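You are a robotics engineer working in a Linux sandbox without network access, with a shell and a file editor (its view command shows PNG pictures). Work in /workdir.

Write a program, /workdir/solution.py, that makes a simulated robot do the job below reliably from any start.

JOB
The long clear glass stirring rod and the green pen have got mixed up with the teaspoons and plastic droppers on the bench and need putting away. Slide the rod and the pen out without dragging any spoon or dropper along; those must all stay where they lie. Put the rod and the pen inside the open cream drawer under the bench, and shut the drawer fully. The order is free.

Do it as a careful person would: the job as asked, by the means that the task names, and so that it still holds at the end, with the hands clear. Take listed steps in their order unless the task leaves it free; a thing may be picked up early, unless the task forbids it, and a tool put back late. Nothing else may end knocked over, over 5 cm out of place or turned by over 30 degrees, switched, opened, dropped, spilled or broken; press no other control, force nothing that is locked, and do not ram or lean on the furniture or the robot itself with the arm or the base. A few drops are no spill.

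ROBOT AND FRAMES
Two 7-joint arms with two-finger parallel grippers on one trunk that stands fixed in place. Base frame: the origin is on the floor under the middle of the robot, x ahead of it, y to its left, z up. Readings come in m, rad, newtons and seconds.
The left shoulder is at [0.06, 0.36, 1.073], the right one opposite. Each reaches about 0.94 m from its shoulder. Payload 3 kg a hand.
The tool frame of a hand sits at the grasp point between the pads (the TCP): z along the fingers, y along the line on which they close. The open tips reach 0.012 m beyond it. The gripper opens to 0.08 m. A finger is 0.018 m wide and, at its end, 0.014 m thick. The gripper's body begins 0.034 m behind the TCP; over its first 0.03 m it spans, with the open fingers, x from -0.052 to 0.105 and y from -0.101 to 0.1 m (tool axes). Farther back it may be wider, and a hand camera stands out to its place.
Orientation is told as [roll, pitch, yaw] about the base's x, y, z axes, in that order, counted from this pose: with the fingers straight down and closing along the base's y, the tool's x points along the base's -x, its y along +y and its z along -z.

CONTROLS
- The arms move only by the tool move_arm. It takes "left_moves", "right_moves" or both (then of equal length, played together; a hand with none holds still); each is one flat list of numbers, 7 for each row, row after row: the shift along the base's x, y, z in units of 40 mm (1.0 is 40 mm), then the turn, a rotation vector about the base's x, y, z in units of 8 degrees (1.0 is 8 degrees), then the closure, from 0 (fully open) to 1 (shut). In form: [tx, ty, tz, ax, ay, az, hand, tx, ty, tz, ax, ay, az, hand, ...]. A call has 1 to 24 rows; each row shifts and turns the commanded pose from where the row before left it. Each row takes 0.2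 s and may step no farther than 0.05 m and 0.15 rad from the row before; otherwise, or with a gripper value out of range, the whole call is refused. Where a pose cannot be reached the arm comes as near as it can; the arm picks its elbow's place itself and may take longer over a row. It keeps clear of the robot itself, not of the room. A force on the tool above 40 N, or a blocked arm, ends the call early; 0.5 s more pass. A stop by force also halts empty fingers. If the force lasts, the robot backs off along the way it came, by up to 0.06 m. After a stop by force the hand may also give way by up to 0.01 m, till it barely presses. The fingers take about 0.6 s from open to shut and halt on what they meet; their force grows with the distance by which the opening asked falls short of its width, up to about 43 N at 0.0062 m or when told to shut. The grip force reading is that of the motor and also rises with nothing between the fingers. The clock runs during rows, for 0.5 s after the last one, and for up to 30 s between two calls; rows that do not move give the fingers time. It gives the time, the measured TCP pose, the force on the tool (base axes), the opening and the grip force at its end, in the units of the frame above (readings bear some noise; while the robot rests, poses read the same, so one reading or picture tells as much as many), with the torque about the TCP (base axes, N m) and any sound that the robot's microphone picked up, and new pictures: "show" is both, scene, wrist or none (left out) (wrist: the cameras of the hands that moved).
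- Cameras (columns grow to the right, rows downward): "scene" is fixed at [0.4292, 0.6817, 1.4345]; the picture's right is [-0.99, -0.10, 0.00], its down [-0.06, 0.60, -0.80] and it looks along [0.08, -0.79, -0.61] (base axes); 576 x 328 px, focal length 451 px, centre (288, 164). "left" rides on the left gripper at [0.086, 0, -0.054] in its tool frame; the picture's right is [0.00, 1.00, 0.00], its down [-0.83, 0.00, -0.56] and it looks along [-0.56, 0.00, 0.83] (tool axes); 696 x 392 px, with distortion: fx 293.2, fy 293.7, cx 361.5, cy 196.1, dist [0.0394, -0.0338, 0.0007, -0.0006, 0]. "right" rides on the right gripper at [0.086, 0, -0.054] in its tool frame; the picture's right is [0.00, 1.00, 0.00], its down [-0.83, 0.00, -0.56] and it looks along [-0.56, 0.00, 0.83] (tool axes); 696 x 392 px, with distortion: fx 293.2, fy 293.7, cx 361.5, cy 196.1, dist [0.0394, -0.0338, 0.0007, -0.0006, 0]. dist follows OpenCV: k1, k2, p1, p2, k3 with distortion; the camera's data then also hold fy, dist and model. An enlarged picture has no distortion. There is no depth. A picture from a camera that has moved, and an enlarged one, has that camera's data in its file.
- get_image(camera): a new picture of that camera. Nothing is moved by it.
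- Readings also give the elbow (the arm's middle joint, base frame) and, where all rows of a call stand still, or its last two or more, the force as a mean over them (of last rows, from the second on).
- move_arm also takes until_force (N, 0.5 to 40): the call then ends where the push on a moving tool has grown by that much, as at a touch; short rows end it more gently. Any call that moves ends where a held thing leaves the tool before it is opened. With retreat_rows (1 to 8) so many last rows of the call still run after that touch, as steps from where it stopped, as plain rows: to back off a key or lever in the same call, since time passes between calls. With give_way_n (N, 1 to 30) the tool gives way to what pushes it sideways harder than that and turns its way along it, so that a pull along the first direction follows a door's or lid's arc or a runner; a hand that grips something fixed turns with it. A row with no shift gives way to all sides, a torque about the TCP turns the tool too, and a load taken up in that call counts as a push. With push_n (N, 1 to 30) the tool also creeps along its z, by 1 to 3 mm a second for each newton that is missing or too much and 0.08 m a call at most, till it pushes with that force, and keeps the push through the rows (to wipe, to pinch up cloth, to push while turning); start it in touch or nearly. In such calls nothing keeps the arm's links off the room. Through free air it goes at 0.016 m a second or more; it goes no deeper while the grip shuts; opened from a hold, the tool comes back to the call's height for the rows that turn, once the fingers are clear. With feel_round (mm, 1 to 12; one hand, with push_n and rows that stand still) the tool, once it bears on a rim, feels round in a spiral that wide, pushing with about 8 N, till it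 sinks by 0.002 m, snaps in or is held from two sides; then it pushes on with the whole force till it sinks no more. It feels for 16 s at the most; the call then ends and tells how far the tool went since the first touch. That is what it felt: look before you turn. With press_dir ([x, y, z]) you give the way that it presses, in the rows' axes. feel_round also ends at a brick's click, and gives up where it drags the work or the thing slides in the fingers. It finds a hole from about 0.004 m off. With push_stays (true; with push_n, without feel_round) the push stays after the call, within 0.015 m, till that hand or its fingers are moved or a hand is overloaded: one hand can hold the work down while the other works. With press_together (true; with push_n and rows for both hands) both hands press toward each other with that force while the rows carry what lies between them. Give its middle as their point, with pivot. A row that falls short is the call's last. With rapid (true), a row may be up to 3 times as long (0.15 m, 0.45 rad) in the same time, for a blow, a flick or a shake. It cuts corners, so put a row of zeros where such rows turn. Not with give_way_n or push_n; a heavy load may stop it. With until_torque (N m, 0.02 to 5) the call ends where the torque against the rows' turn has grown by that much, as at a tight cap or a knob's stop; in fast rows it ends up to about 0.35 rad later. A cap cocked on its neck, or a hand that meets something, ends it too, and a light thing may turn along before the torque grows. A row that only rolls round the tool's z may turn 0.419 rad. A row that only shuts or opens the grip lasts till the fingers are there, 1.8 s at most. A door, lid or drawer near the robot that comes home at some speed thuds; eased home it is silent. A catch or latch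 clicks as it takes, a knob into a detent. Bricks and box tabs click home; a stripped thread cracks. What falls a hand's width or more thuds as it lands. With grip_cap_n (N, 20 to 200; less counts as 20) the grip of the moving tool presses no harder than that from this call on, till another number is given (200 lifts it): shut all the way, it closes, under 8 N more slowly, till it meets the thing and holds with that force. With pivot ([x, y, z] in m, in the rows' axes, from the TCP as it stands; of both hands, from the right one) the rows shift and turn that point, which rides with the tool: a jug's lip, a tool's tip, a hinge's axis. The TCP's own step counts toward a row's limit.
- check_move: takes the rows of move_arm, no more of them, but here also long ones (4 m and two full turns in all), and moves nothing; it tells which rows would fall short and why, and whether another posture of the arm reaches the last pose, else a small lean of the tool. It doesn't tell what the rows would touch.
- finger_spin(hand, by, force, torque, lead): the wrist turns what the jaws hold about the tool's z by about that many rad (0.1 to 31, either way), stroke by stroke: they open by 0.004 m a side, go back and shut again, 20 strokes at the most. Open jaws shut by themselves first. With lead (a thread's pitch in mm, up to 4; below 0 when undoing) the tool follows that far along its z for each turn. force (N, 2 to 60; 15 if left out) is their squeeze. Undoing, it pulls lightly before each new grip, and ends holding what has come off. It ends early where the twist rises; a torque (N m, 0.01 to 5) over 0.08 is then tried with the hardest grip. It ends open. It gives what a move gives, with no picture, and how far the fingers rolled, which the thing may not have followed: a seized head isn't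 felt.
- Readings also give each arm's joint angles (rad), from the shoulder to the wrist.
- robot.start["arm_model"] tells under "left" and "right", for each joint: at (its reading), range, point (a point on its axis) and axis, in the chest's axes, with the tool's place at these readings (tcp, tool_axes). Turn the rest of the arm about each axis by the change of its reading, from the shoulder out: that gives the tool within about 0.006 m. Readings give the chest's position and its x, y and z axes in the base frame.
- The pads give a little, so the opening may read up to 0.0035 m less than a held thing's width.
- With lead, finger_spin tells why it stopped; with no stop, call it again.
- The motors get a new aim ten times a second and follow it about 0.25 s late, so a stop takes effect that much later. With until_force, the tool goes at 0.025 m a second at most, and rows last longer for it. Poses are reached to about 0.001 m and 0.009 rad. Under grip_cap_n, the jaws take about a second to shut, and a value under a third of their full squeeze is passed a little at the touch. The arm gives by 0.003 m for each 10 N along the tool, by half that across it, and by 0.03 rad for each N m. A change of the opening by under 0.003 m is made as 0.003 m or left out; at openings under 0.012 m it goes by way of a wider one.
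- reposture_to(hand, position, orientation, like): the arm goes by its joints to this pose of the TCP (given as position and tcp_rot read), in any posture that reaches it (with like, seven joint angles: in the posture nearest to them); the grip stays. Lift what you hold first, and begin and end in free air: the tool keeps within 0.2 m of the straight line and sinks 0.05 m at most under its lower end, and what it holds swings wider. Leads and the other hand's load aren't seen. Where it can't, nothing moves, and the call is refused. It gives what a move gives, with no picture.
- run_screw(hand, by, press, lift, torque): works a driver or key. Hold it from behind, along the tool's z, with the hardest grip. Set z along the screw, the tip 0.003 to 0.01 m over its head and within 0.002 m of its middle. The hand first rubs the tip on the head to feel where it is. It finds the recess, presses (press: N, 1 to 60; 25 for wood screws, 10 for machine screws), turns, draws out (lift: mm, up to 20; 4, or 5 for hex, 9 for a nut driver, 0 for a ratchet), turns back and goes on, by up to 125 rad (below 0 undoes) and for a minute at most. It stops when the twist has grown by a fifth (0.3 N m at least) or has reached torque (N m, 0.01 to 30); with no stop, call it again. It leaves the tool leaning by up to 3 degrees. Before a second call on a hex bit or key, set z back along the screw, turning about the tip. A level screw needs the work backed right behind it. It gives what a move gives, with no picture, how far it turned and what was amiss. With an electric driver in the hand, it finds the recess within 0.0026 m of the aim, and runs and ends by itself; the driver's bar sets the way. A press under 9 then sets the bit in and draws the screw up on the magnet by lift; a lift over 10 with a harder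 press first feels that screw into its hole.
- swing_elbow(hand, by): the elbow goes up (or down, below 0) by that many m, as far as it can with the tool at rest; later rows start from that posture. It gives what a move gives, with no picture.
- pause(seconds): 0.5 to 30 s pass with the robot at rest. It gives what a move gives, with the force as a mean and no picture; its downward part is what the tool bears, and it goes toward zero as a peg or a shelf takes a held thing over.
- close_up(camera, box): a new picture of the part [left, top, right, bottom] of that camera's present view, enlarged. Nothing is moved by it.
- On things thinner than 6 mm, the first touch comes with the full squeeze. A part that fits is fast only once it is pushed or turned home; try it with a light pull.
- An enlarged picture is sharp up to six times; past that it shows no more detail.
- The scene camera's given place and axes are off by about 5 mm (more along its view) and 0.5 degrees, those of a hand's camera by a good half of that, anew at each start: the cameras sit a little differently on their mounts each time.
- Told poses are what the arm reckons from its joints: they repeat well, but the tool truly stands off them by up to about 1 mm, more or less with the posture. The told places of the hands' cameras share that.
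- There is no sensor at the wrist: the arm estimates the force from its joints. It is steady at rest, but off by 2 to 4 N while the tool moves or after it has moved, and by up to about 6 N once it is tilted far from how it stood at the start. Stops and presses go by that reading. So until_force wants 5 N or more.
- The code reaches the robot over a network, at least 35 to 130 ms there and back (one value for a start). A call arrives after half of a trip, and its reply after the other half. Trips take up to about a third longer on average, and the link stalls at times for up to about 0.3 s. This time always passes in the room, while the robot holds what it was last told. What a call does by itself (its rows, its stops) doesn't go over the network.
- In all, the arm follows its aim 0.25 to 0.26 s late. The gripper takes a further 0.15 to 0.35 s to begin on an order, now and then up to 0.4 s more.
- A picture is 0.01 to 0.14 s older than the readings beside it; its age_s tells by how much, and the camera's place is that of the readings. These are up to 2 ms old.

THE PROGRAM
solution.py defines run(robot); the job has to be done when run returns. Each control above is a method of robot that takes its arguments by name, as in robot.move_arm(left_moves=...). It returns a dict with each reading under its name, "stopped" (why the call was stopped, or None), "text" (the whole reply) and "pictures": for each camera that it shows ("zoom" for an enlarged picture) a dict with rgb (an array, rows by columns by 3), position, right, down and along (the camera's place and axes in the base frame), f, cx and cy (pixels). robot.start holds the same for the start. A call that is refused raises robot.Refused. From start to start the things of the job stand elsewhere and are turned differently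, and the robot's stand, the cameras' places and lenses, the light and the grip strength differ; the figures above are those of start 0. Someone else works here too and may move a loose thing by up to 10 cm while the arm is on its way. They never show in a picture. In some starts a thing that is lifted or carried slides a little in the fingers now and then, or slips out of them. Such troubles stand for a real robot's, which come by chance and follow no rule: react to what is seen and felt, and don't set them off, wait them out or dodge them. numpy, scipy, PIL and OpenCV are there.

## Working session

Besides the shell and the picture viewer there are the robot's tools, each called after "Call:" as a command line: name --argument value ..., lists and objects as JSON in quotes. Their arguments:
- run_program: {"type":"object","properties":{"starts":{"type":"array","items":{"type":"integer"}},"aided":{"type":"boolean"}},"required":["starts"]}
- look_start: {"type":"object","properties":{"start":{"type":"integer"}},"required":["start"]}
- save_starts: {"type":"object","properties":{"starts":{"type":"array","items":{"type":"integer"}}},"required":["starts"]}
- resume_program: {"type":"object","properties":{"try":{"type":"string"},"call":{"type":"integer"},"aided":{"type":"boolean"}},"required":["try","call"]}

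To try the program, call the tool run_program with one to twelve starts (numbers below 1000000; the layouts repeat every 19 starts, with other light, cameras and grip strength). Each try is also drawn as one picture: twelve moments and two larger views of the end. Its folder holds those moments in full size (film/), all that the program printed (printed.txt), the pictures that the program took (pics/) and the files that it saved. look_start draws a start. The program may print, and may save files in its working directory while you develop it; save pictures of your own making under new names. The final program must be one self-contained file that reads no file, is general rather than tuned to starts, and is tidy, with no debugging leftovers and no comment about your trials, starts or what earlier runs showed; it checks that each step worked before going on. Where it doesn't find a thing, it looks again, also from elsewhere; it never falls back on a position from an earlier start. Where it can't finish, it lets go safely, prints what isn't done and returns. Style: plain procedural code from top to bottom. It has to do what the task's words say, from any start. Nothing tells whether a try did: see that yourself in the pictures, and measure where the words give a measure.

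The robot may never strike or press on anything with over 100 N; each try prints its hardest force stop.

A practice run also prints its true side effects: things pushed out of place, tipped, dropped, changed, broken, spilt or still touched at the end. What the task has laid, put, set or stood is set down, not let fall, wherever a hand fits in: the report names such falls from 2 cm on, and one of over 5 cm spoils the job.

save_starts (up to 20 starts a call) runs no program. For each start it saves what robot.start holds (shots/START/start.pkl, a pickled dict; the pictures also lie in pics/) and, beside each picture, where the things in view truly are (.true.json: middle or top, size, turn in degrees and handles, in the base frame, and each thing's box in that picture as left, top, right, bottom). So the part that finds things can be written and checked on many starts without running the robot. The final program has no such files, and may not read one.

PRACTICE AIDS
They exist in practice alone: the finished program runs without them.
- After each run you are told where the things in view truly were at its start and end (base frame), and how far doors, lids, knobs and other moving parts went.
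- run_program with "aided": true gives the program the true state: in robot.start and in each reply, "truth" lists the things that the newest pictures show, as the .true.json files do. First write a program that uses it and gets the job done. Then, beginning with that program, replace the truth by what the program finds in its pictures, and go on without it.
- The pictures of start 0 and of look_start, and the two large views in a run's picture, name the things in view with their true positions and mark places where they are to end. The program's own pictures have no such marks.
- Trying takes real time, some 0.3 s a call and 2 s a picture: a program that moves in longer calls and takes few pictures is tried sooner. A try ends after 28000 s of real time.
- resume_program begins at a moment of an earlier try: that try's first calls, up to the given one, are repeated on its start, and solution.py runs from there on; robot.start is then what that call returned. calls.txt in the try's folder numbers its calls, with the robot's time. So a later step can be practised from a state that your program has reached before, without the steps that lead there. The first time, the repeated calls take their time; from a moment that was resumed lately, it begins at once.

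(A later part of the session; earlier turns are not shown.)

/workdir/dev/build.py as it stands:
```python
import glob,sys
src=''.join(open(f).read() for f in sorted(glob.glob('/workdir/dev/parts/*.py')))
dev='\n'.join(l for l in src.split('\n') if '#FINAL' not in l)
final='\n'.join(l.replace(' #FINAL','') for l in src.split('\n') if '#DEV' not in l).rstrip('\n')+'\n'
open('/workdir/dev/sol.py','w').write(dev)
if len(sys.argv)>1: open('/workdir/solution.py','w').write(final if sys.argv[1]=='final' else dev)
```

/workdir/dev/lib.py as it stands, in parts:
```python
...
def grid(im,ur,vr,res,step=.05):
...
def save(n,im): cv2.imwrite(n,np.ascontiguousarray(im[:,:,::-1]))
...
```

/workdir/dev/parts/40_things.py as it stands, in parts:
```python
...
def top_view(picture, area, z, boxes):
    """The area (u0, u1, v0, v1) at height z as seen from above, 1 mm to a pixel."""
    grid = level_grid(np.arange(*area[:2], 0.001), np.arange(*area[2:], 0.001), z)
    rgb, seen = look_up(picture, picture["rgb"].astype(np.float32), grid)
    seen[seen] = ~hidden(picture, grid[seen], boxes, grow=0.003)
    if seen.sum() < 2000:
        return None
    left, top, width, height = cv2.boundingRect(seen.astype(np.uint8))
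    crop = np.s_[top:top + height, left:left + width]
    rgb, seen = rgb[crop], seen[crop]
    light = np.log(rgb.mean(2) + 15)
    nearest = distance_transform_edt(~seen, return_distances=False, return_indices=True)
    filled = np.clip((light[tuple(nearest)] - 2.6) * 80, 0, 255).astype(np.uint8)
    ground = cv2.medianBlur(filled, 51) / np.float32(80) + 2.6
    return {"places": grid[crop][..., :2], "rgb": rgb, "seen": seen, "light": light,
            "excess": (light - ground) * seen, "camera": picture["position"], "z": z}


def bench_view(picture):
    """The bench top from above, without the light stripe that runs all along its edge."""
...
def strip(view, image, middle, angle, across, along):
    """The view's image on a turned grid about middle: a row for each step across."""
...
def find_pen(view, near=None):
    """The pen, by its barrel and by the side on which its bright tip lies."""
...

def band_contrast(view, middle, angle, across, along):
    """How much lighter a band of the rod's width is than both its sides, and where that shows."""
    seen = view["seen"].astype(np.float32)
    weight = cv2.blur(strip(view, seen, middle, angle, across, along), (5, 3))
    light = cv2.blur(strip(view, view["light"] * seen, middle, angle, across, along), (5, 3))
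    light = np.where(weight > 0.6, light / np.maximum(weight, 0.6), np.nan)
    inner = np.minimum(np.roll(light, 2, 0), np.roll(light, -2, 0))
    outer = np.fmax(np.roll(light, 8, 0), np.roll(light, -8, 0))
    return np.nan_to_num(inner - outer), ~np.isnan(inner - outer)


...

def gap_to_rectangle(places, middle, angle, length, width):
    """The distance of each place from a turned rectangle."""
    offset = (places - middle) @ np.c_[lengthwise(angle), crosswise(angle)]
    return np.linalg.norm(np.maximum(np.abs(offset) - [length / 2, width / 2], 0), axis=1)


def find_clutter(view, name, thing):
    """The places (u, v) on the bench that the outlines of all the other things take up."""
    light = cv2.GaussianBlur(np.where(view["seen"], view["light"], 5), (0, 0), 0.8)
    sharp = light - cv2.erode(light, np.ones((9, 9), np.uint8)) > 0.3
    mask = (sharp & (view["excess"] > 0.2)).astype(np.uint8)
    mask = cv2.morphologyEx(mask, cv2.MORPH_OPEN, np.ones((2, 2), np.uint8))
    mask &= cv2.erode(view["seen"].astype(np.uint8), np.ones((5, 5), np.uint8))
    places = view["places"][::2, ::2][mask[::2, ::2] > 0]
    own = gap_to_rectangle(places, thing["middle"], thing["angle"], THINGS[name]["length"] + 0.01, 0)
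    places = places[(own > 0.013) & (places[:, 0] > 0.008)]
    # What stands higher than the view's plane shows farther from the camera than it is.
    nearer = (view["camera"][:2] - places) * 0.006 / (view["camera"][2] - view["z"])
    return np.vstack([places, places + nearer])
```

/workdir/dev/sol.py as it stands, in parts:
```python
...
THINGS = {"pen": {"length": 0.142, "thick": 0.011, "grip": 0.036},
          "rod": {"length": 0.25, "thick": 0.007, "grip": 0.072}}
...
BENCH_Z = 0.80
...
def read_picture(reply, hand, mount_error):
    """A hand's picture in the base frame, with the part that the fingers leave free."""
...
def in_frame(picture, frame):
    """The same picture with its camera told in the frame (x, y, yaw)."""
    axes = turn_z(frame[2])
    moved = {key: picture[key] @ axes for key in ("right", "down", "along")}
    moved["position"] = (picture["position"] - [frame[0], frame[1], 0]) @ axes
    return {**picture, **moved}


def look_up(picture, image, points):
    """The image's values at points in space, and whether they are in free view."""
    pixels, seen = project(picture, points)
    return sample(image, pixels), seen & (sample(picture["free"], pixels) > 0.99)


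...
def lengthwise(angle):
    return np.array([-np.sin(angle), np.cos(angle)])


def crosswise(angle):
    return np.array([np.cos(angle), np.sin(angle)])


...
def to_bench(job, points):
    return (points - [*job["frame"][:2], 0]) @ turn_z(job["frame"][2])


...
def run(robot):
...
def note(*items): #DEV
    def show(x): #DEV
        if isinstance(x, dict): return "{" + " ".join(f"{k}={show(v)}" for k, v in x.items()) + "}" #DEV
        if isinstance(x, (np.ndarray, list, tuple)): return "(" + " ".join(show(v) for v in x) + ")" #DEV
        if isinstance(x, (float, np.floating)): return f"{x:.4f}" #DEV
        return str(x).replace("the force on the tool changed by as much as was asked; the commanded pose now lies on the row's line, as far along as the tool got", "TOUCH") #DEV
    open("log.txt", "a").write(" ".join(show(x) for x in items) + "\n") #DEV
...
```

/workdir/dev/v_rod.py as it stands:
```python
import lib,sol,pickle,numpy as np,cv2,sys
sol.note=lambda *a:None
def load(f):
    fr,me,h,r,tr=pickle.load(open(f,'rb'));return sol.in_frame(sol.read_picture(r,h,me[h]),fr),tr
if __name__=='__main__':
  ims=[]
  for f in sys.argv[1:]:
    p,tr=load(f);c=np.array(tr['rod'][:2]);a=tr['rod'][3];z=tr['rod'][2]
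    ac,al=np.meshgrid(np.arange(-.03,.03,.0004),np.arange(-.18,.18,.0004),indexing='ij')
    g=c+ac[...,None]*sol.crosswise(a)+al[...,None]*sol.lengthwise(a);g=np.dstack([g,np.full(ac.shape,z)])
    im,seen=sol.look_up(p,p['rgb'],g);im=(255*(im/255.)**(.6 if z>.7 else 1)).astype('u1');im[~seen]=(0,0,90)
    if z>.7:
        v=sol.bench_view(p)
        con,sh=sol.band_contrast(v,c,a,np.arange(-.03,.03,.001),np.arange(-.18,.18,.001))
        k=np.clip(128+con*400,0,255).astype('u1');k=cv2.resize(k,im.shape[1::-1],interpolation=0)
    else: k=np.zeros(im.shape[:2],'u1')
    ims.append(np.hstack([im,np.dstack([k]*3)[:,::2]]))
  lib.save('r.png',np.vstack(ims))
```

Call:
run_program --starts '[2,7,12,16,17]' --aided true

```text
start 2: the program ran to its end; ended at 142 s after 90 calls; force stops 0; side effects: none; picture: runs/009_start2/film.png
truly, at the start (base frame, m): stirring rod middle [0.786, -0.233, 0.803], turned 70.0 degrees; valves drawer middle [0.56, -0.17, 0.622], slid to 0.25 (shut 0.0, open 0.38); pen middle [0.667, -0.069, 0.805], turned 83.0 degrees; teaspoon middle [0.72, -0.024, 0.807], turned -80.0 degrees; dropper middle [0.9, -0.307, 0.807], turned 100.0 degrees; left instrument stand zero dial middle [0.79, -0.017, 1.174], turned to 120.0 degrees (shut 0.0, open 240.0); left instrument stand range dial middle [0.79, -0.072, 1.174], turned to 0.0 degrees (shut 0.0, open 240.0); dropper middle [0.72, 0.146, 0.807], turned -100.0 degrees; teaspoon middle [0.675, 0.276, 0.807], turned -70.0 degrees; teaspoon middle [0.675, -0.354, 0.807], turned 70.0 degrees; left instrument stand flow dial middle [0.77, -0.072, 0.86], turned to 0.0 degrees (shut 0.0, open 240.0)
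truly, at the end (base frame, m): stirring rod middle [0.798, -0.17, 0.587], turned 90.0 degrees; valves drawer middle [0.81, -0.17, 0.622], slid to 0.0 (shut 0.0, open 0.38); pen middle [0.836, -0.202, 0.587], turned 90.0 degrees; teaspoon middle [0.72, -0.024, 0.807], turned -80.0 degrees; dropper middle [0.9, -0.307, 0.807], turned 100.0 degrees; left instrument stand flow dial middle [0.77, -0.072, 0.86], turned to 0.0 degrees (shut 0.0, open 240.0); teaspoon middle [0.675, -0.354, 0.807], turned 70.0 degrees; left instrument stand range dial middle [0.79, -0.072, 1.174], turned to 0.0 degrees (shut 0.0, open 240.0); left instrument stand zero dial middle [0.79, -0.017, 1.174], turned to 120.0 degrees (shut 0.0, open 240.0)
truly, parts that move: valves drawer slides from 0 (shut) to 380 (open) mm: 250 at the start, -0 to 305.2 on the way, 0 at the end; left instrument stand zero dial turns from 0 (shut) to 240 (open) degrees: 120 at the start, 120 to 120 on the way, 120 at the end; left instrument stand range dial turns from 0 (shut) to 240 (open) degrees: 0 at the start, 0 to 0 on the way, 0 at the end; left instrument stand flow dial turns from 0 (shut) to 240 (open) degrees: 0 at the start, 0 to 0 on the way, 0 at the end
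the pen no longer lies where it was seen

start 7: the program ran to its end; ended at 147 s after 82 calls; force stops 0; side effects: none; picture: runs/009_start7/film.png
truly, at the start (base frame, m): stirring rod middle [0.676, -0.074, 0.803], turned -92.0 degrees; valves drawer middle [0.61, -0.17, 0.622], slid to 0.25 (shut 0.0, open 0.38); pen middle [0.691, 0.144, 0.805], turned -94.0 degrees; teaspoon middle [0.729, -0.092, 0.807], turned -79.0 degrees; dropper middle [0.945, -0.335, 0.807], turned 51.0 degrees; left instrument stand zero dial middle [0.84, -0.017, 1.174], turned to 120.0 degrees (shut 0.0, open 240.0); dropper middle [0.77, 0.178, 0.807], turned -100.0 degrees; teaspoon middle [0.725, 0.308, 0.807], turned -70.0 degrees; teaspoon middle [0.725, -0.322, 0.807], turned 70.0 degrees; left instrument stand range dial middle [0.84, -0.072, 1.174], turned to 0.0 degrees (shut 0.0, open 240.0); left instrument stand flow dial middle [0.82, -0.072, 0.86], turned to 0.0 degrees (shut 0.0, open 240.0)
truly, at the end (base frame, m): stirring rod middle [0.847, -0.175, 0.587], turned -90.0 degrees; valves drawer middle [0.86, -0.17, 0.622], slid to 0.0 (shut 0.0, open 0.38); pen middle [0.881, -0.096, 0.587], turned -89.0 degrees; teaspoon middle [0.729, -0.092, 0.807], turned -79.0 degrees; dropper middle [0.945, -0.335, 0.807], turned 51.0 degrees; teaspoon middle [0.725, -0.322, 0.807], turned 70.0 degrees; left instrument stand flow dial middle [0.82, -0.072, 0.86], turned to 0.0 degrees (shut 0.0, open 240.0); left instrument stand range dial middle [0.84, -0.072, 1.174], turned to 0.0 degrees (shut 0.0, open 240.0); left instrument stand zero dial middle [0.84, -0.017, 1.174], turned to 120.0 degrees (shut 0.0, open 240.0)
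truly, parts that move: valves drawer slides from 0 (shut) to 380 (open) mm: 250 at the start, -0 to 307.2 on the way, 0 at the end; left instrument stand zero dial turns from 0 (shut) to 240 (open) degrees: 120 at the start, 120 to 120 on the way, 120 at the end; left instrument stand range dial turns from 0 (shut) to 240 (open) degrees: 0 at the start, 0 to 0 on the way, 0 at the end; left instrument stand flow dial turns from 0 (shut) to 240 (open) degrees: 0 at the start, 0 to 0 on the way, 0 at the end
the pen no longer lies where it was seen

start 12: the program crashed; ended at 18 s after 8 calls; force stops 0; side effects: none; picture: runs/009_start12/film.png
truly, at the start (base frame, m): stirring rod middle [0.72, -0.064, 0.803], turned -90.0 degrees; valves drawer middle [0.61, -0.17, 0.622], slid to 0.25 (shut 0.0, open 0.38); pen middle [0.711, 0.175, 0.805], turned 80.0 degrees; teaspoon middle [0.77, 0.046, 0.807], turned -80.0 degrees; dropper middle [0.884, -0.258, 0.807], turned -116.0 degrees; dropper middle [0.77, 0.216, 0.807], turned -100.0 degrees; teaspoon middle [0.725, 0.346, 0.807], turned -70.0 degrees; teaspoon middle [0.725, -0.284, 0.807], turned 70.0 degrees; left instrument stand flow dial middle [0.82, -0.072, 0.86], turned to 0.0 degrees (shut 0.0, open 240.0); left instrument stand range dial middle [0.84, -0.072, 1.174], turned to 0.0 degrees (shut 0.0, open 240.0)
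truly, at the end (base frame, m): stirring rod middle [0.72, -0.064, 0.803], turned -90.0 degrees; valves drawer middle [0.554, -0.17, 0.622], slid to 0.3062 (shut 0.0, open 0.38); pen middle [0.711, 0.175, 0.805], turned 80.0 degrees; teaspoon middle [0.77, 0.046, 0.807], turned -80.0 degrees; dropper middle [0.884, -0.258, 0.807], turned -116.0 degrees; teaspoon middle [0.725, -0.284, 0.807], turned 70.0 degrees; supply box middle [0.756, -0.085, 0.61], turned -96.0 degrees; supply box middle [0.756, -0.255, 0.61], turned -85.0 degrees
truly, parts that move: valves drawer slides from 0 (shut) to 380 (open) mm: 250 at the start, 250 to 306.2 on the way, 306.2 at the end; left instrument stand flow dial turns from 0 (shut) to 240 (open) degrees: 0 at the start, 0 to 0 on the way, 0 at the end; left instrument stand range dial turns from 0 (shut) to 240 (open) degrees: 0 at the start, 0 to 0 on the way, 0 at the end; eluents cupboard door turns from 0 (shut) to 100 (open) degrees: 0 at the start, 0 to 0 on the way, 0 at the end
Traceback (most recent call last):
  File "solution.py", line 977, in run
    make_room(job)
    ~~~~~~~~~^^^^^
  File "solution.py", line 896, in make_room
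    shove_front(job, wanted)
    ~~~~~~~~~~~^^^^^^^^^^^^^
  File "solution.py", line 883, in shove_front
    arrive(job, hand, [away, changed(away, z=HOVER_Z)])
    ~~~~~~^^^^^^^^^^^^^^^^^^^^^^^^^^^^^^^^^^^^^^^^^^^^^
  File "solution.py", line 594, in arrive
    raise Trouble(f"the {hand} hand did not get where it was sent ({stopped})")
<run_path>.Trouble: the left hand did not get where it was sent (None)

start 16: the program ran to its end; ended at 149 s after 79 calls; force stops 0; side effects: none; picture: runs/009_start16/film.png
truly, at the start (base frame, m): stirring rod middle [0.57, 0.07, 0.803], turned -90.0 degrees; valves drawer middle [0.46, -0.02, 0.622], slid to 0.25 (shut 0.0, open 0.38); pen middle [0.57, 0.32, 0.805], turned -90.0 degrees; teaspoon middle [0.608, 0.051, 0.807], turned 95.0 degrees; dropper middle [0.672, 0.125, 0.807], turned -90.0 degrees; teaspoon middle [0.575, -0.15, 0.807], turned 70.0 degrees; left instrument stand flow dial middle [0.67, 0.078, 0.86], turned to 0.0 degrees (shut 0.0, open 240.0); dropper middle [0.62, 0.35, 0.807], turned -100.0 degrees; teaspoon middle [0.575, 0.48, 0.807], turned -70.0 degrees; supply box middle [0.662, -0.105, 0.61], turned -85.0 degrees
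truly, at the end (base frame, m): valves drawer middle [0.71, -0.02, 0.622], slid to 0.0 (shut 0.0, open 0.38); teaspoon middle [0.608, 0.051, 0.807], turned 95.0 degrees; dropper middle [0.672, 0.125, 0.807], turned -90.0 degrees; teaspoon middle [0.575, -0.15, 0.807], turned 70.0 degrees; left instrument stand flow dial middle [0.67, 0.078, 0.86], turned to 0.0 degrees (shut 0.0, open 240.0); bottle cap middle [0.69, -0.546, 0.963], turned -90.0 degrees; lab bottle middle [0.69, -0.546, 0.892], turned -90.0 degrees; left instrument stand range dial middle [0.69, 0.078, 1.174], turned to 0.0 degrees (shut 0.0, open 240.0); left instrument stand zero dial middle [0.69, 0.133, 1.174], turned to 120.0 degrees (shut 0.0, open 240.0); carbonate eluent line middle [0.727, -0.612, 0.957]
truly, parts that move: valves drawer slides from 0 (shut) to 380 (open) mm: 250 at the start, -0 to 307.1 on the way, 0 at the end; left instrument stand flow dial turns from 0 (shut) to 240 (open) degrees: 0 at the start, 0 to 0 on the way, 0 at the end; eluents cupboard door turns from 0 (shut) to 100 (open) degrees: 0 at the start, 0 to 0 on the way, 0 at the end; left instrument stand range dial turns from 0 (shut) to 240 (open) degrees: 0 at the start, 0 to 0 on the way, 0 at the end; left instrument stand zero dial turns from 0 (shut) to 240 (open) degrees: 120 at the start, 120 to 120 on the way, 120 at the end
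the pen no longer lies where it was seen

start 17: the program ran to its end; ended at 132 s after 70 calls; force stops 0; side effects: none; picture: runs/009_start17/film.png
truly, at the start (base frame, m): stirring rod middle [0.569, 0.441, 0.803], turned -58.0 degrees; valves drawer middle [0.516, 0.347, 0.622], slid to 0.25 (shut 0.0, open 0.38); pen middle [0.419, 0.6, 0.805], turned 157.0 degrees; teaspoon middle [0.768, 0.66, 0.807], turned -138.0 degrees; dropper middle [0.801, 0.473, 0.807], turned 17.0 degrees; left instrument stand flow dial middle [0.595, 0.564, 0.86], turned to 0.0 degrees (shut 0.0, open 240.0); dropper middle [0.46, 0.686, 0.807], turned -55.0 degrees; teaspoon middle [0.336, 0.746, 0.807], turned -25.0 degrees
truly, at the end (base frame, m): valves drawer middle [0.693, 0.523, 0.622], slid to 0.0 (shut 0.0, open 0.38); teaspoon middle [0.768, 0.66, 0.807], turned -138.0 degrees; dropper middle [0.801, 0.473, 0.807], turned 17.0 degrees; left instrument stand flow dial middle [0.595, 0.564, 0.86], turned to 0.0 degrees (shut 0.0, open 240.0); teaspoon middle [0.781, 0.301, 0.807], turned 115.0 degrees
truly, parts that move: valves drawer slides from 0 (shut) to 380 (open) mm: 250 at the start, -0 to 287.7 on the way, 0 at the end; left instrument stand flow dial turns from 0 (shut) to 240 (open) degrees: 0 at the start, 0 to 0 on the way, 0 at the end; eluents cupboard door turns from 0 (shut) to 100 (open) degrees: 0 at the start, 0 to 0 on the way, 0 at the end
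```

```bash
cd /workdir/runs; cat > ../dev/lg.sh <<'E'
#!/bin/bash
# lg.sh dir [pattern] : short log
sed -E 's/([0-9]\.[0-9]{3})[0-9]/\1/g; s/stopped in row ([0-9]+) \((left|right) hand\): /r\1 /; s/ whole=/ w=/; s/middle=/m=/g; s/angle=/a=/; s/ tip=\([^)]*\)//; s/0\.([0-9])/.\1/g' $1/log.txt | grep -E "${2:-.}" | cut -c1-${3:-200}
E
chmod +x ../dev/lg.sh; for s in 2 16; do echo == $s; ../dev/lg.sh 009_start$s; done; echo == 12; ../dev/lg.sh 009_start12
```

```text
== 2
frame (.620 -.170 -.000) .767
LOOK 0 left 5.600 (-.200 .049 .969 .003 .147) {rod=(.165 -.062 .803 -.348) out=.250 pen=(.046 .101 .805 -.121)}
drawer .250 .910 .100
room .250 .310
shove None (-.244 .000 .718 .006 .187) (16.100 -3.900 -2.300)
LOOK 1 left 17.800 (-.200 .050 .969 .002 .145) {rod=(.165 -.062 .803 -.348) out=.305 pen=(.046 .101 .805 -.121)}
drawer .306 1.010 .180
room .306 .310
LOOK 2 left 19.900 (-.029 .129 1.000 -.001 -.118) {rod=(.165 -.062 .803 -.348) out=.305 pen=(.046 .101 .805 -.121)}
found pen {m=(.046 .102) a=-.117 w=True} 4446
plan {hand=left side=-1 pose=(.016 .081 .813 -1.688 .000) opening=.080 cost=3.201 m=.024 room=.012 gap=.027 aside=.028}
LOOK 3 left 24.900 (.017 .082 .849 -1.689 .002) {rod=(.165 -.062 .803 -.348) out=.305 pen=(.032 .038 .805 -.104)}
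line pen {m=(.030 .033) a=-.105 w=False} -.007 -.070 .012
LOOK 4 left 28.900 (-.029 .130 .999 -.000 -.124) {rod=(.165 -.062 .803 -.348) out=.305 pen=(.032 .038 .805 -.104)}
found pen {m=(.031 .038) a=-.106 w=True} 4532
plan {hand=right side=1 pose=(.028 .008 .813 1.464 .000) opening=.027 cost=.860 m=-.030 room=.044 gap=.081 aside=0}
LOOK 5 right 37.800 (.027 .007 .850 1.464 -.003) {rod=(.165 -.062 .803 -.348) out=.305 pen=(.032 .038 .805 -.104)}
line pen {m=(.031 .046) a=-.105 w=True} -.001 .008 .001
LOOK 6 right 39.500 (.028 .010 .849 1.461 .005) {rod=(.165 -.062 .803 -.348) out=.305 pen=(.032 .038 .805 -.104)}
line pen {m=(.030 .046) a=-.103 w=True} -.000 -.000 .001
grasp {hand=right side=1 pose=(.027 .010 .813 1.465 .000) opening=.027 cost=.518 m=-.036 room=.043 gap=.080 aside=0}
touch r10 TOUCH (.027 .010 .812 1.470 -.004) (.000 .100 1.400)
grip .010 23.900 (.027 .010 .812 1.462 .003)
slide .010 (.012 .012)
down .018 .013
touch r9 TOUCH (-.094 -.059 .596 1.574 -.004) (.800 -.800 2.100)
LOOK 7 right 62.000 (-.128 -.060 .680 1.565 .004) {rod=(.165 -.062 .803 -.348) out=.305 pen=(-.089 -.030 .587 .000)}
LOOK 8 right 67.400 (-.030 .129 .999 .002 -.119) {rod=(.165 -.062 .803 -.348) out=.305 pen=(-.089 -.030 .587 .000)}
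rod {m=(.165 -.062) a=-.353 w=True score=.350}
LOOK 9 right 7.700 (-.029 -.063 .999 -.003 -.122) {rod=(.165 -.062 .803 -.348) out=.305 pen=(-.089 -.030 .587 .000)}
rod {m=(.162 -.072) a=-.362 w=True score=.492}
found rod {m=(.162 -.072) a=-.362 w=True score=.492} 3464
plan {hand=right side=1 pose=(.160 -.058 .813 1.208 .000) opening=.037 cost=.401 m=.012 room=.018 gap=.032 aside=.007}
LOOK 10 right 75.400 (.160 -.059 .850 1.215 .002) {rod=(.165 -.062 .803 -.348) out=.305 pen=(-.089 -.030 .587 .000)}
rod {m=(.162 -.067) a=-.362 w=False score=.456}
line rod {m=(.165 -.062) a=-.348} -.000 .010 .013
LOOK 11 right 77.300 (.159 -.060 .850 1.213 .002) {rod=(.165 -.062 .803 -.348) out=.305 pen=(-.089 -.030 .587 .000)}
rod {m=(.161 -.071) a=-.361 w=False score=.444}
line rod {m=(.165 -.062) a=-.348} .000 .000 .000
grasp {hand=right side=1 pose=(.159 -.060 .813 1.222 .000) opening=.037 cost=.439 m=.000 room=.017 gap=.033 aside=.007}
touch r9 TOUCH (.159 -.059 .812 1.222 -.007) (-.600 .700 1.100)
grip .005 23.700 (.158 -.060 .813 1.222 .002)
slide .015 (.012 -.003)
down .018 .018
touch r9 TOUCH (-.127 .000 .596 1.573 -.002) (1.800 .500 .700)
LOOK 12 right 10.900 (-.127 .000 .680 1.576 .002) {rod=(-.127 .000 .586 .000) out=.305 pen=(-.089 -.030 .587 .000)}
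LOOK 13 right 106.200 (-.199 .050 .970 -.004 .146) {rod=(-.127 .000 .586 .000) out=.305 pen=(-.089 -.030 .587 .000)}
drawer .305 .970 .720
shove None (-.089 -.000 .716 -.001 .007) (-12.400 -1.300 4.000)
push1 None (-.021 .001 -.001 .001 .007) (-12.800 -.200 -2.700)
push2 r16 TOUCH (.000 .001 -.001 .003 .012) (-1.300 -.900 -1.000)
LOOK 14 right 141.700 (-.199 .049 .970 .002 .148) {rod=(.177 .000 .587 .000) out=.000 pen=(.215 -.031 .587 .000)}
drawer .000 .590 .140
== 16
frame (.519 -.019 .002) .763
LOOK 0 left 8.700 (-.200 .049 .969 -.000 .148) {rod=(.050 .089 .803 -.002) out=.250 pen=(.051 .339 .805 -.002)}
drawer .250 1.060 .150
room .250 .310
shove None (-.244 .000 .719 .002 .187) (17.800 1.000 -1.800)
LOOK 1 left 21.400 (-.199 .049 .970 .001 .155) {rod=(.050 .089 .803 -.002) out=.307 pen=(.051 .339 .805 -.002)}
drawer .308 .800 .140
room .308 .310
LOOK 2 left 23.400 (-.029 .130 1.000 -.006 -.124) {rod=(.050 .089 .803 -.002) out=.307 pen=(.051 .339 .805 -.002)}
LOOK 3 left 26.100 (-.030 .343 1.000 .001 -.117) {rod=(.050 .089 .803 -.002) out=.307 pen=(.051 .339 .805 -.002)}
found pen {m=(.052 .339) a=-.035 w=True} 3822
plan {hand=left side=-1 pose=(.040 .375 .813 -1.606 .000) opening=.055 cost=3.392 m=-.036 room=.019 gap=.007 aside=.014}
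LOOK 4 left 3.600 (.039 .375 .848 -1.606 -.004) {rod=(.050 .089 .803 -.002) out=.307 pen=(.033 .412 .805 -.002)}
line pen {m=(.034 .400) a=-.003 w=False} -.020 .060 .031
LOOK 5 left 34.500 (-.029 .129 1.000 .006 -.117) {rod=(.050 .089 .803 -.002) out=.307 pen=(.033 .412 .805 -.002)}
LOOK 6 left 37.400 (-.029 .404 1.000 -.002 -.120) {rod=(.050 .089 .803 -.002) out=.307 pen=(.033 .412 .805 -.002)}
found pen {m=(.034 .412) a=-.027 w=True} 3658
plan {hand=left side=-1 pose=(.034 .412 .813 -1.598 .000) opening=.027 cost=.000 m=-.000 room=.029 gap=.019 aside=0}
LOOK 7 left 42.000 (.034 .412 .850 -1.603 .000) {rod=(.050 .089 .803 -.002) out=.307 pen=(.033 .412 .805 -.002)}
line pen {m=(.034 .405) a=-.004 w=False} -.000 -.006 .023
LOOK 8 left 43.900 (.034 .411 .850 -1.566 .002) {rod=(.050 .089 .803 -.002) out=.307 pen=(.033 .412 .805 -.002)}
line pen {m=(.034 .406) a=-.004 w=False} -.000 .000 -.000
grasp {hand=left side=-1 pose=(.034 .411 .813 -1.575 .000) opening=.027 cost=.014 m=-.006 room=.030 gap=.019 aside=0}
touch r9 TOUCH (.034 .411 .812 -1.575 .002) (.100 .600 1.800)
grip .008 23.100 (.034 .411 .813 -1.575 .002)
slide .015 (.012 .012)
down .019 .013
touch r8 TOUCH (-.094 .059 .596 -1.574 .000) (.700 .400 2.000)
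LOOK 9 left 68.700 (-.129 .060 .680 -1.568 .002) {rod=(.050 .089 .803 -.002) out=.307 pen=(-.096 .060 .588 -.002)}
LOOK 10 left 74.200 (-.030 .129 .999 .004 -.119) {rod=(.050 .089 .803 -.002) out=.307 pen=(-.096 .060 .588 -.002)}
rod {m=(.051 .088) a=.000 w=True score=.464}
found rod {m=(.051 .088) a=.000 w=True score=.464} 3460
plan {hand=left side=-1 pose=(.044 .160 .813 -1.570 .000) opening=.037 cost=3.052 m=-.072 room=.015 gap=.011 aside=.007}
LOOK 11 left 81.300 (.043 .160 .850 -1.571 .003) {rod=(.050 .089 .803 -.002) out=.307 pen=(-.096 .060 .588 -.002)}
rod {m=(.037 .084) a=.000 w=False score=.079}
line rod {m=(.050 .089) a=-.002} -.000 .000 -.002
LOOK 12 left 83.200 (.043 .161 .850 -1.580 .000) {rod=(.050 .089 .803 -.002) out=.307 pen=(-.096 .060 .588 -.002)}
rod {m=(.036 .085) a=-.002 w=False score=.061}
line rod {m=(.050 .089) a=-.002} .000 .000 .000
grasp {hand=left side=-1 pose=(.044 .161 .813 -1.573 .000) opening=.037 cost=2.989 m=-.072 room=.014 gap=.011 aside=.007}
touch r9 TOUCH (.044 .160 .813 -1.571 -.000) (1.900 .300 1.200)
grip .005 24.700 (.043 .160 .813 -1.571 .003)
slide .025 (.012 .012)
down .019 .019
touch r9 TOUCH (-.128 .049 .596 -1.569 .000) (1.100 -.200 1.400)
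LOOK 13 left 107.800 (-.129 .050 .680 -1.568 .002) {rod=(-.129 -.022 .586 .014) out=.307 pen=(-.096 .060 .588 -.002)}
LOOK 14 left 113.300 (-.200 .049 .969 .001 .148) {rod=(-.129 -.022 .586 .014) out=.307 pen=(-.096 .060 .588 -.002)}
drawer .308 .720 .410
shove None (-.089 -.000 .717 -.005 .005) (-14.200 2.500 5.500)
push1 None (-.021 -.000 -.001 -.004 .003) (-13.200 .900 -.600)
push2 r17 TOUCH (.002 -.000 -.001 -.004 .008) (.800 -1.200 1.800)
LOOK 15 left 148.900 (-.199 .049 .970 .001 .150) {rod=(.177 -.023 .587 .014) out=.000 pen=(.210 .059 .588 -.002)}
drawer .001 .560 .150
== 12
frame (.668 -.169 -.000) .760
LOOK 0 left 6.500 (-.200 .050 .969 .000 .148) {rod=(.051 .105 .803 .000) out=.250 pen=(.042 .344 .805 -.174)}
drawer .250 .940 .110
room .250 .310
shove None (-.242 .001 .718 .006 .183) (19.000 -3.700 -7.100)
```

```bash
cd /workdir/dev; sed -i 's|s/0\\.(\[0-9\])/.\\1/g|s/([^0-9])0\\.([0-9])/\\1.\\2/g|' lg.sh; cat lg.sh | tail -1 | cut -c1-260; python3 - <<'E'
import glob,pickle,subprocess
fs=[];fd=[]
for f in sorted(glob.glob('../runs/009*/look*.pkl')):
    fr,me,h,r,tr=pickle.load(open(f,'rb'));z=r[h+'_position'][2]
    if 'rod' not in tr: continue
    import sol,numpy as np
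    p=sol.to_bench({'frame':fr},np.array(r[h+'_position']))
    if .84<z<.86 and np.linalg.norm(p[:2]-tr['rod'][:2])<.1: fs.append(f)
    if tr['rod'][2]<.7 and tr['out']>.2: fd.append(f)
print(fs,fd)
import cv2
subprocess.run(['python3','v_rod.py',*fs]);a=cv2.imread('r.png')
subprocess.run(['python3','v_rod.py',*fd]);b=cv2.imread('r.png')
a=a[:,:900];b=b[:,:900]
n=max(len(a),len(b));pad=lambda x:np.vstack([x,np.zeros((n-len(x),900,3),'u1')])
cv2.imwrite('r.png',np.hstack([pad(a),pad(b)]))
E
tail -3 ../runs/009_start12/calls.txt
```

```text
sed -E 's/([0-9]\.[0-9]{3})[0-9]/\1/g; s/stopped in row ([0-9]+) \((left|right) hand\): /r\1 /; s/ whole=/ w=/; s/middle=/m=/g; s/angle=/a=/; s/ tip=\([^)]*\)//; s/([^0-9])0\.([0-9])/\1.\2/g' $1/log.txt | grep -E "${2:-.}" | cut -c1-${3:-200}
['../runs/009_start16/look11.pkl', '../runs/009_start16/look12.pkl', '../runs/009_start17/look07.pkl', '../runs/009_start17/look08.pkl', '../runs/009_start2/look10.pkl', '../runs/009_start2/look11.pkl', '../runs/009_start7/look10.pkl', '../runs/009_start7/look11.pkl'] ['../runs/009_start16/look13.pkl', '../runs/009_start16/look14.pkl', '../runs/009_start17/look09.pkl', '../runs/009_start17/look10.pkl', '../runs/009_start2/look12.pkl', '../runs/009_start2/look13.pkl', '../runs/009_start7/look12.pkl', '../runs/009_start7/look13.pkl']
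6 11.8 s move_arm
7 15.8 s move_arm
8 17.6 s move_arm
```

View /workdir/dev/r.png

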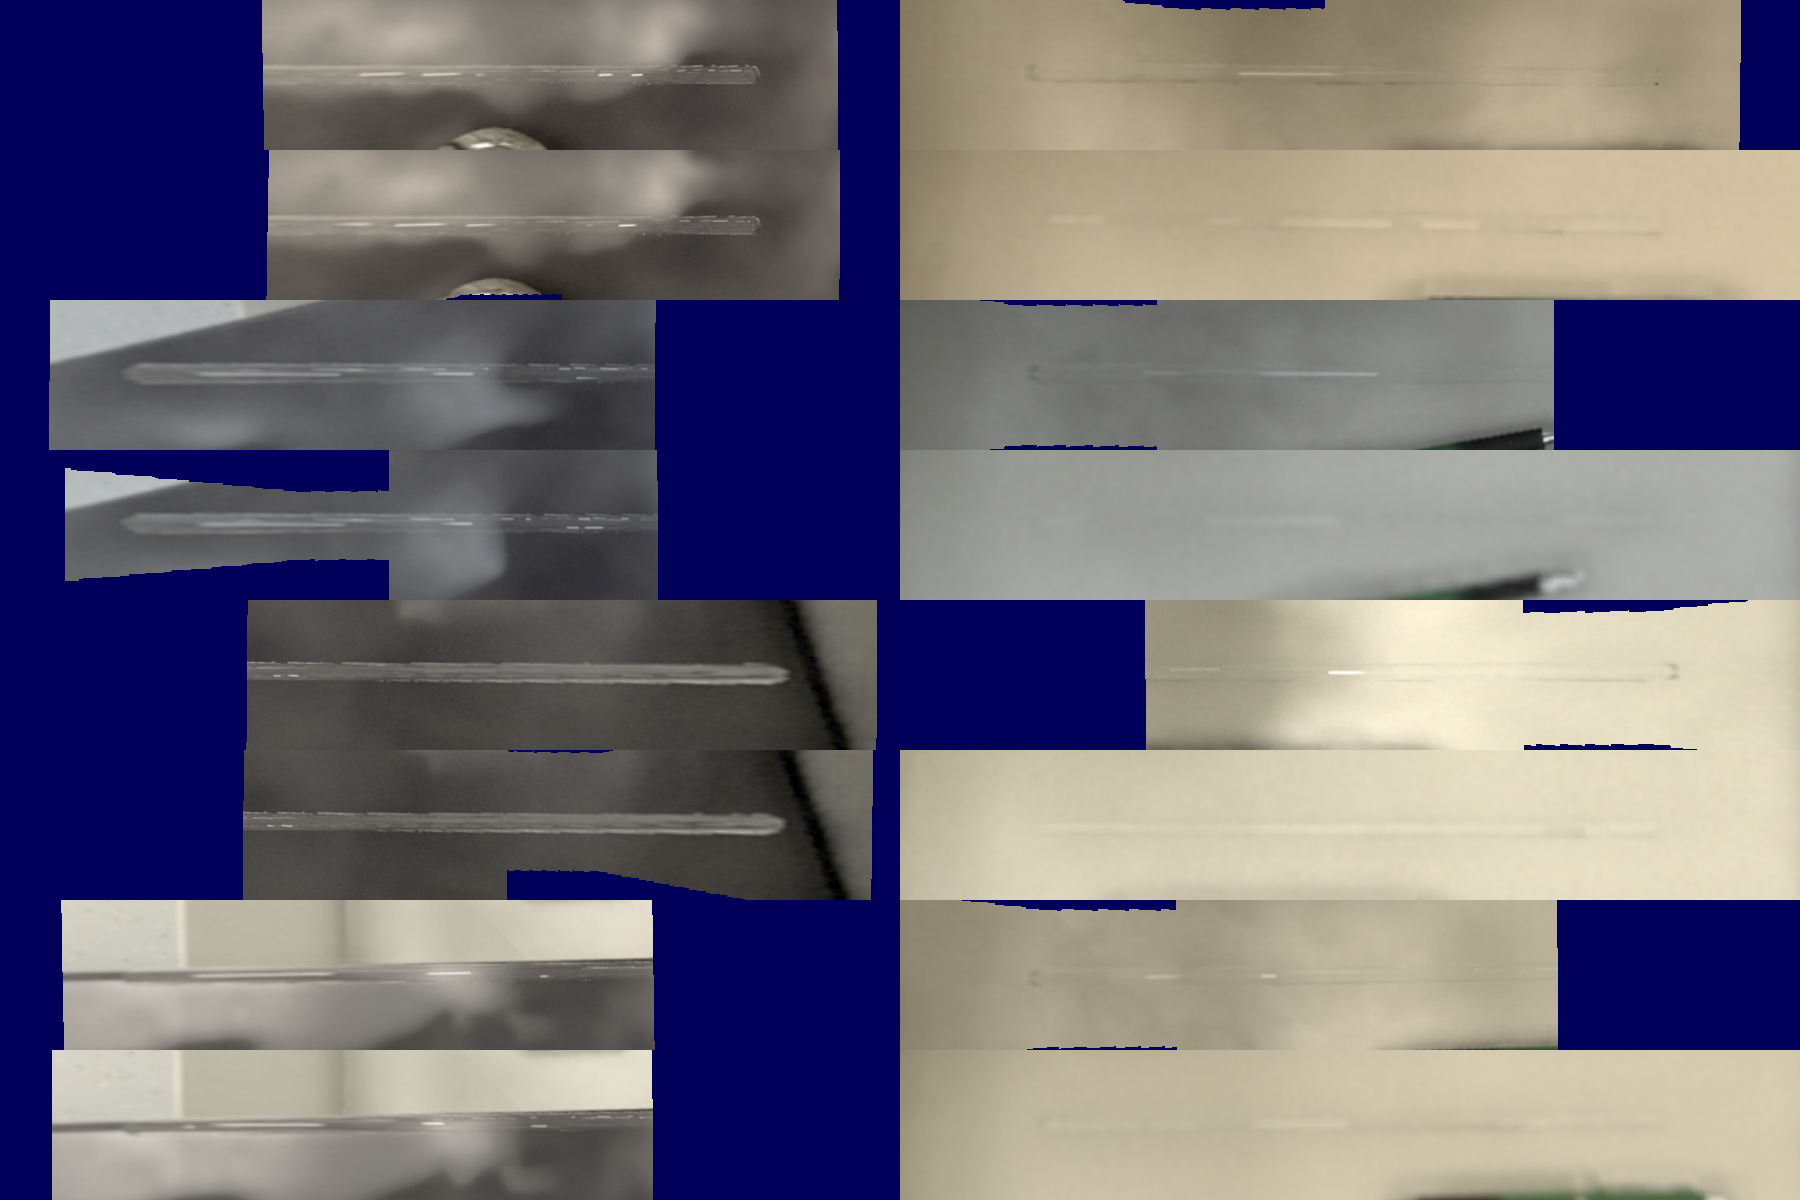

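```bash
cd /workdir/dev; cat > close.py <<'E'
import lib,sol,pickle,numpy as np,cv2,sys,glob
from sol import *
sol.note=lambda *a:None
def load(f):
    fr,me,h,r,tr=pickle.load(open(f,'rb'));return sol.in_frame(sol.read_picture(r,h,me[h]),fr),tr,sol.to_bench({'frame':fr},np.array(r[h+'_position']))
def hovers():
    for f in sorted(glob.glob('../runs/*/look*.pkl')):
        p,tr,t=load(f)
        if 'rod' in tr and .84<t[2]<.86 and tr['rod'][2]>.79 and np.linalg.norm(t[:2]-tr['rod'][:2])<.1: yield f[8:-4],p,tr
def glints(picture, middle, angle):
    across, along = np.arange(-0.04, 0.04, 0.0005), np.arange(-0.25, 0.25, 0.001)
    places = middle + across[:, None, None] * crosswise(angle) + along[:, None] * lengthwise(angle)
    points = np.dstack([places, np.full(places.shape[:2], BENCH_Z + 0.004)])
    light, seen = look_up(picture, picture["log"], points)
    light = cv2.blur(light, (9, 1))
    lines = light - cv2.morphologyEx(light, cv2.MORPH_OPEN, np.ones((K, 1), np.uint8))
    seen &= places[..., 0] > -0.001
    return lines, seen, light
K=9
if __name__=='__main__':
    ims=[]
    for n,p,tr in hovers():
        row=[]
        for K in (7,11,19):
            lines,seen,light=glints(p,np.array(tr['rod'][:2]),tr['rod'][3])
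            im=np.dstack([np.clip(lines*1200,0,255).astype('u1')]*3);im[~seen]=(0,0,90);row.append(im[30:130,80:420])
        im=np.dstack([np.clip((light-3.3)*110,0,255).astype('u1')]*3)[30:130,80:420]
        ims.append(np.hstack([im]+row))
    lib.save('r.png',np.vstack(ims))
E
python3 close.py
```

```text
(no output)
```

View /workdir/dev/r.png

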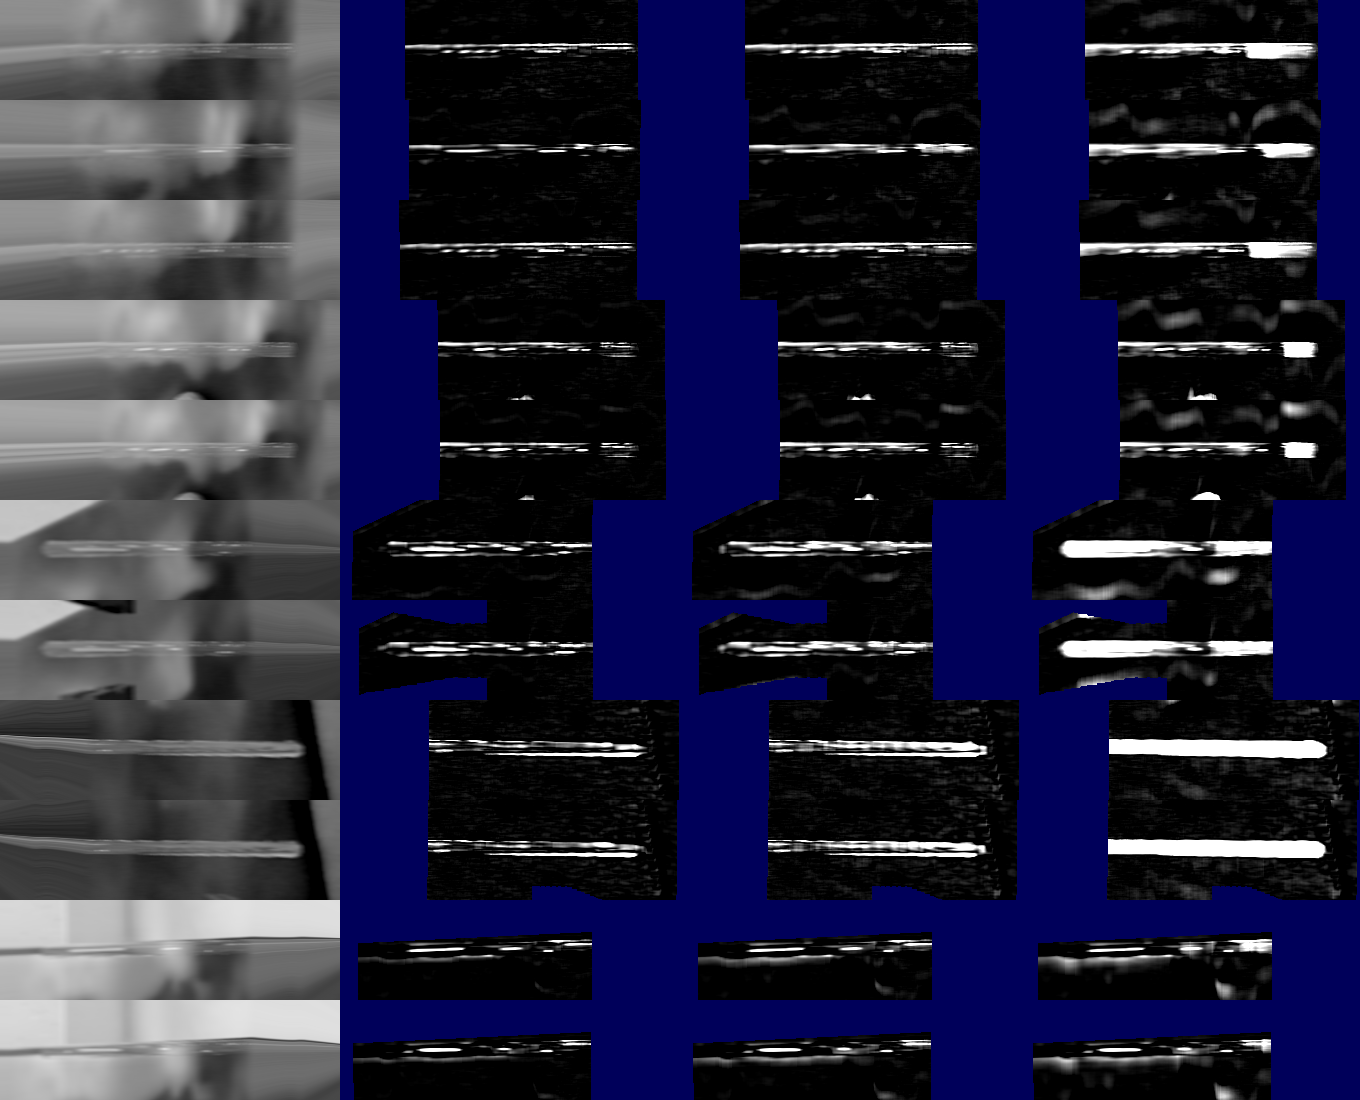

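```bash
cd /workdir/dev; python3 - <<'E'
s=open('parts/40_things.py').read()
a=s.index('def band_contrast');b=s.index('def gap_to_rectangle')
s=s[:a]+'''def band_votes(view, middle, angle, across, along):
    """Where a band of the rod's width is lighter than both its sides, and where that shows."""
    seen = view["seen"].astype(np.float32)
    weight = cv2.blur(strip(view, seen, middle, angle, across, along), (5, 3))
    light = cv2.blur(strip(view, view["light"] * seen, middle, angle, across, along), (5, 3))
    light = np.where(weight > 0.6, light / np.maximum(weight, 0.6), np.nan)
    inner = np.minimum(np.roll(light, 2, 0), np.roll(light, -2, 0))
    contrast = inner - np.fmax(np.roll(light, 8, 0), np.roll(light, -8, 0))
    votes = np.nan_to_num(np.tanh(contrast / 0.2) - 0.4)
    votes[strip(view, view["solid"], middle, angle, across, along) > 0.5] = -0.6
    return votes, ~np.isnan(contrast)


def glint_votes(view, middle, angle, across, along):
    """Where a band of the rod's width holds the fine light lines that glass shows close by."""
    places = middle + across[:, None, None] * crosswise(angle) + along[:, None] * lengthwise(angle)
    points = np.dstack([places, np.full(places.shape[:2], view["z"])])
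    light, seen = look_up(view["picture"], view["picture"]["log"], points)
    seen &= places[..., 0] > -0.003
    lines = cv2.morphologyEx(cv2.blur(light, (9, 1)), cv2.MORPH_TOPHAT, np.ones((9, 1), np.uint8))
    band = cv2.blur(np.minimum(lines, 0.12) * seen, (5, 15))
    shows = cv2.blur(seen.astype(np.float32), (5, 15)) > 0.7
    grain = np.median(band[shows]) if shows.any() else 0
    return (np.tanh((band - grain) / 0.035) - 0.35) * shows, shows


def best_band(view, voter, middle, angles, across, along):
    """The straight band of the rod's length that gets the most votes."""
    size = round(THINGS["rod"]["length"] / (along[1] - along[0]))
    best = {"score": -np.inf}
    for angle in angles:
        votes, shows = voter(view, middle, angle, across, along)
        score = cv2.blur(votes.astype(np.float32), (size, 1), borderType=cv2.BORDER_CONSTANT)
        row, column = np.unravel_index(score.argmax(), score.shape)
        if score[row, column] > best["score"]:
            share = shows[row, max(0, column - size // 2):column + size // 2].sum() / size
            place = middle + across[row] * crosswise(angle) + along[column] * lengthwise(angle)
            best = {"middle": place, "angle": angle, "whole": share > 0.9,
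                    "score": score[row, column]}
    return best


def find_rod(view, near=None):
    """The rod: anywhere in a view from afar, or in a close view near where it was seen."""
    fine = np.radians(np.arange(-4, 4.1, 0.25))
    if near:
        rod = best_band(view, glint_votes, near["middle"], near["angle"] + fine,
                        np.arange(-0.018, 0.018, 0.0005), np.arange(-0.25, 0.25, 0.001))
        note("rodnear", rod) #DEV
        return rod if rod["score"] > 0.12 else None
    corners = view["places"][0, 0], view["places"][-1, -1]
    half = np.linalg.norm(corners[1] - corners[0]) / 2 + 0.02
    rod = best_band(view, band_votes, np.mean(corners, 0), np.radians(np.arange(-90, 90, 1.5)),
                    np.arange(-half, half, 0.001), np.arange(-half, half, 0.004))
    rod = best_band(view, band_votes, rod["middle"], rod["angle"] + fine,
                    np.arange(-0.02, 0.02, 0.001), np.arange(-0.25, 0.25, 0.002))
    note("rod", rod) #DEV
    return rod if rod["score"] > 0.22 else None


def find_thing(view, name, near=None):
    if view is None:
        return None
    return find_rod(view, near) if name == "rod" else find_pen(view, near)


'''+s[b:]
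s=s.replace('''    return {"places": grid[crop][..., :2], "rgb": rgb, "seen": seen, "light": light,
            "excess": (light - ground) * seen, "camera": picture["position"], "z": z}''','''    excess = (light - ground) * seen
    solid = cv2.morphologyEx((excess > 0.62).astype(np.uint8), cv2.MORPH_OPEN,
                             np.ones((5, 5), np.uint8))
    solid = cv2.dilate(solid, np.ones((11, 11), np.uint8)).astype(np.float32)
    return {"picture": picture, "z": z, "places": grid[crop][..., :2], "seen": seen,
            "rgb": rgb, "light": light, "excess": excess, "solid": solid}''')
s=s.replace('''    nearer = (view["camera"][:2] - places) * 0.006 / (view["camera"][2] - view["z"])''','''    camera = view["picture"]["position"]
    nearer = (camera[:2] - places) * 0.006 / (camera[2] - view["z"])''')
open('parts/40_things.py','w').write(s)
E
python3 build.py
cat > t_close.py <<'E'
import close,sol,numpy as np,sys
last={}
sol.note=lambda k,r:last.update(r)
for n,p,tr in close.hovers():
    if len(sys.argv)>1 and not any(a in n for a in sys.argv[1:]): continue
    v=sol.bench_view(p);c=np.array(tr['rod'][:2]);a=tr['rod'][3];out=n
    for d,da in (((.002,.005),.02),((-.008,.07),-.03)):
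        sol.find_rod(v,{'middle':c+d,'angle':a+da});e=last['middle']-c
        out+=f" | {last['score']:.2f} {1e3*e@sol.crosswise(a):.1f} {1e3*e@sol.lengthwise(a):.0f} {np.degrees(last['angle']-a):.1f}"
    sol.find_rod(v,{'middle':c+(.035,0),'angle':a});out+=f" | off {last['score']:.2f}"
    sol.find_rod(v,{'middle':np.array([.012,c[1]]),'angle':0});out+=f" edge {last['score']:.2f}"
    print(out)
E
python3 t_close.py
```

```text
008_start3/look08 | 0.46 0.0 -0 0.4 | 0.47 0.1 1 0.0 | off 0.11 edge 0.19
008_start3/look10 | 0.41 0.0 -2 0.4 | 0.40 -0.6 -1 -0.5 | off 0.13 edge 0.17
008_start3/look12 | 0.46 -0.5 -1 0.4 | 0.48 -0.1 -0 0.3 | off 0.11 edge 0.19
009_start16/look11 | 0.35 -0.5 2 -0.1 | 0.34 -0.6 2 0.0 | off 0.24 edge 0.20
009_start16/look12 | 0.35 -0.5 3 0.1 | 0.35 -0.4 2 -0.2 | off 0.04 edge 0.21
009_start17/look07 | 0.44 -0.7 -6 -0.1 | 0.25 -0.5 -104 2.3 | off 0.03 edge 0.11
009_start17/look08 | 0.45 -0.7 -7 0.1 | 0.28 0.5 -103 2.3 | off 0.00 edge 0.09
009_start2/look10 | 0.49 -1.3 12 -0.6 | 0.06 -56.3 236 2.3 | off 0.02 edge 0.06
009_start2/look11 | 0.48 -1.3 11 -0.6 | 0.00 -31.0 253 0.8 | off 0.02 edge 0.05
009_start7/look10 | 0.31 0.5 -25 2.1 | 0.20 -1.2 20 2.3 | off 0.13 edge 0.33
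009_start7/look11 | 0.29 1.2 -30 2.1 | 0.19 0.6 -175 -1.2 | off 0.12 edge 0.32
```

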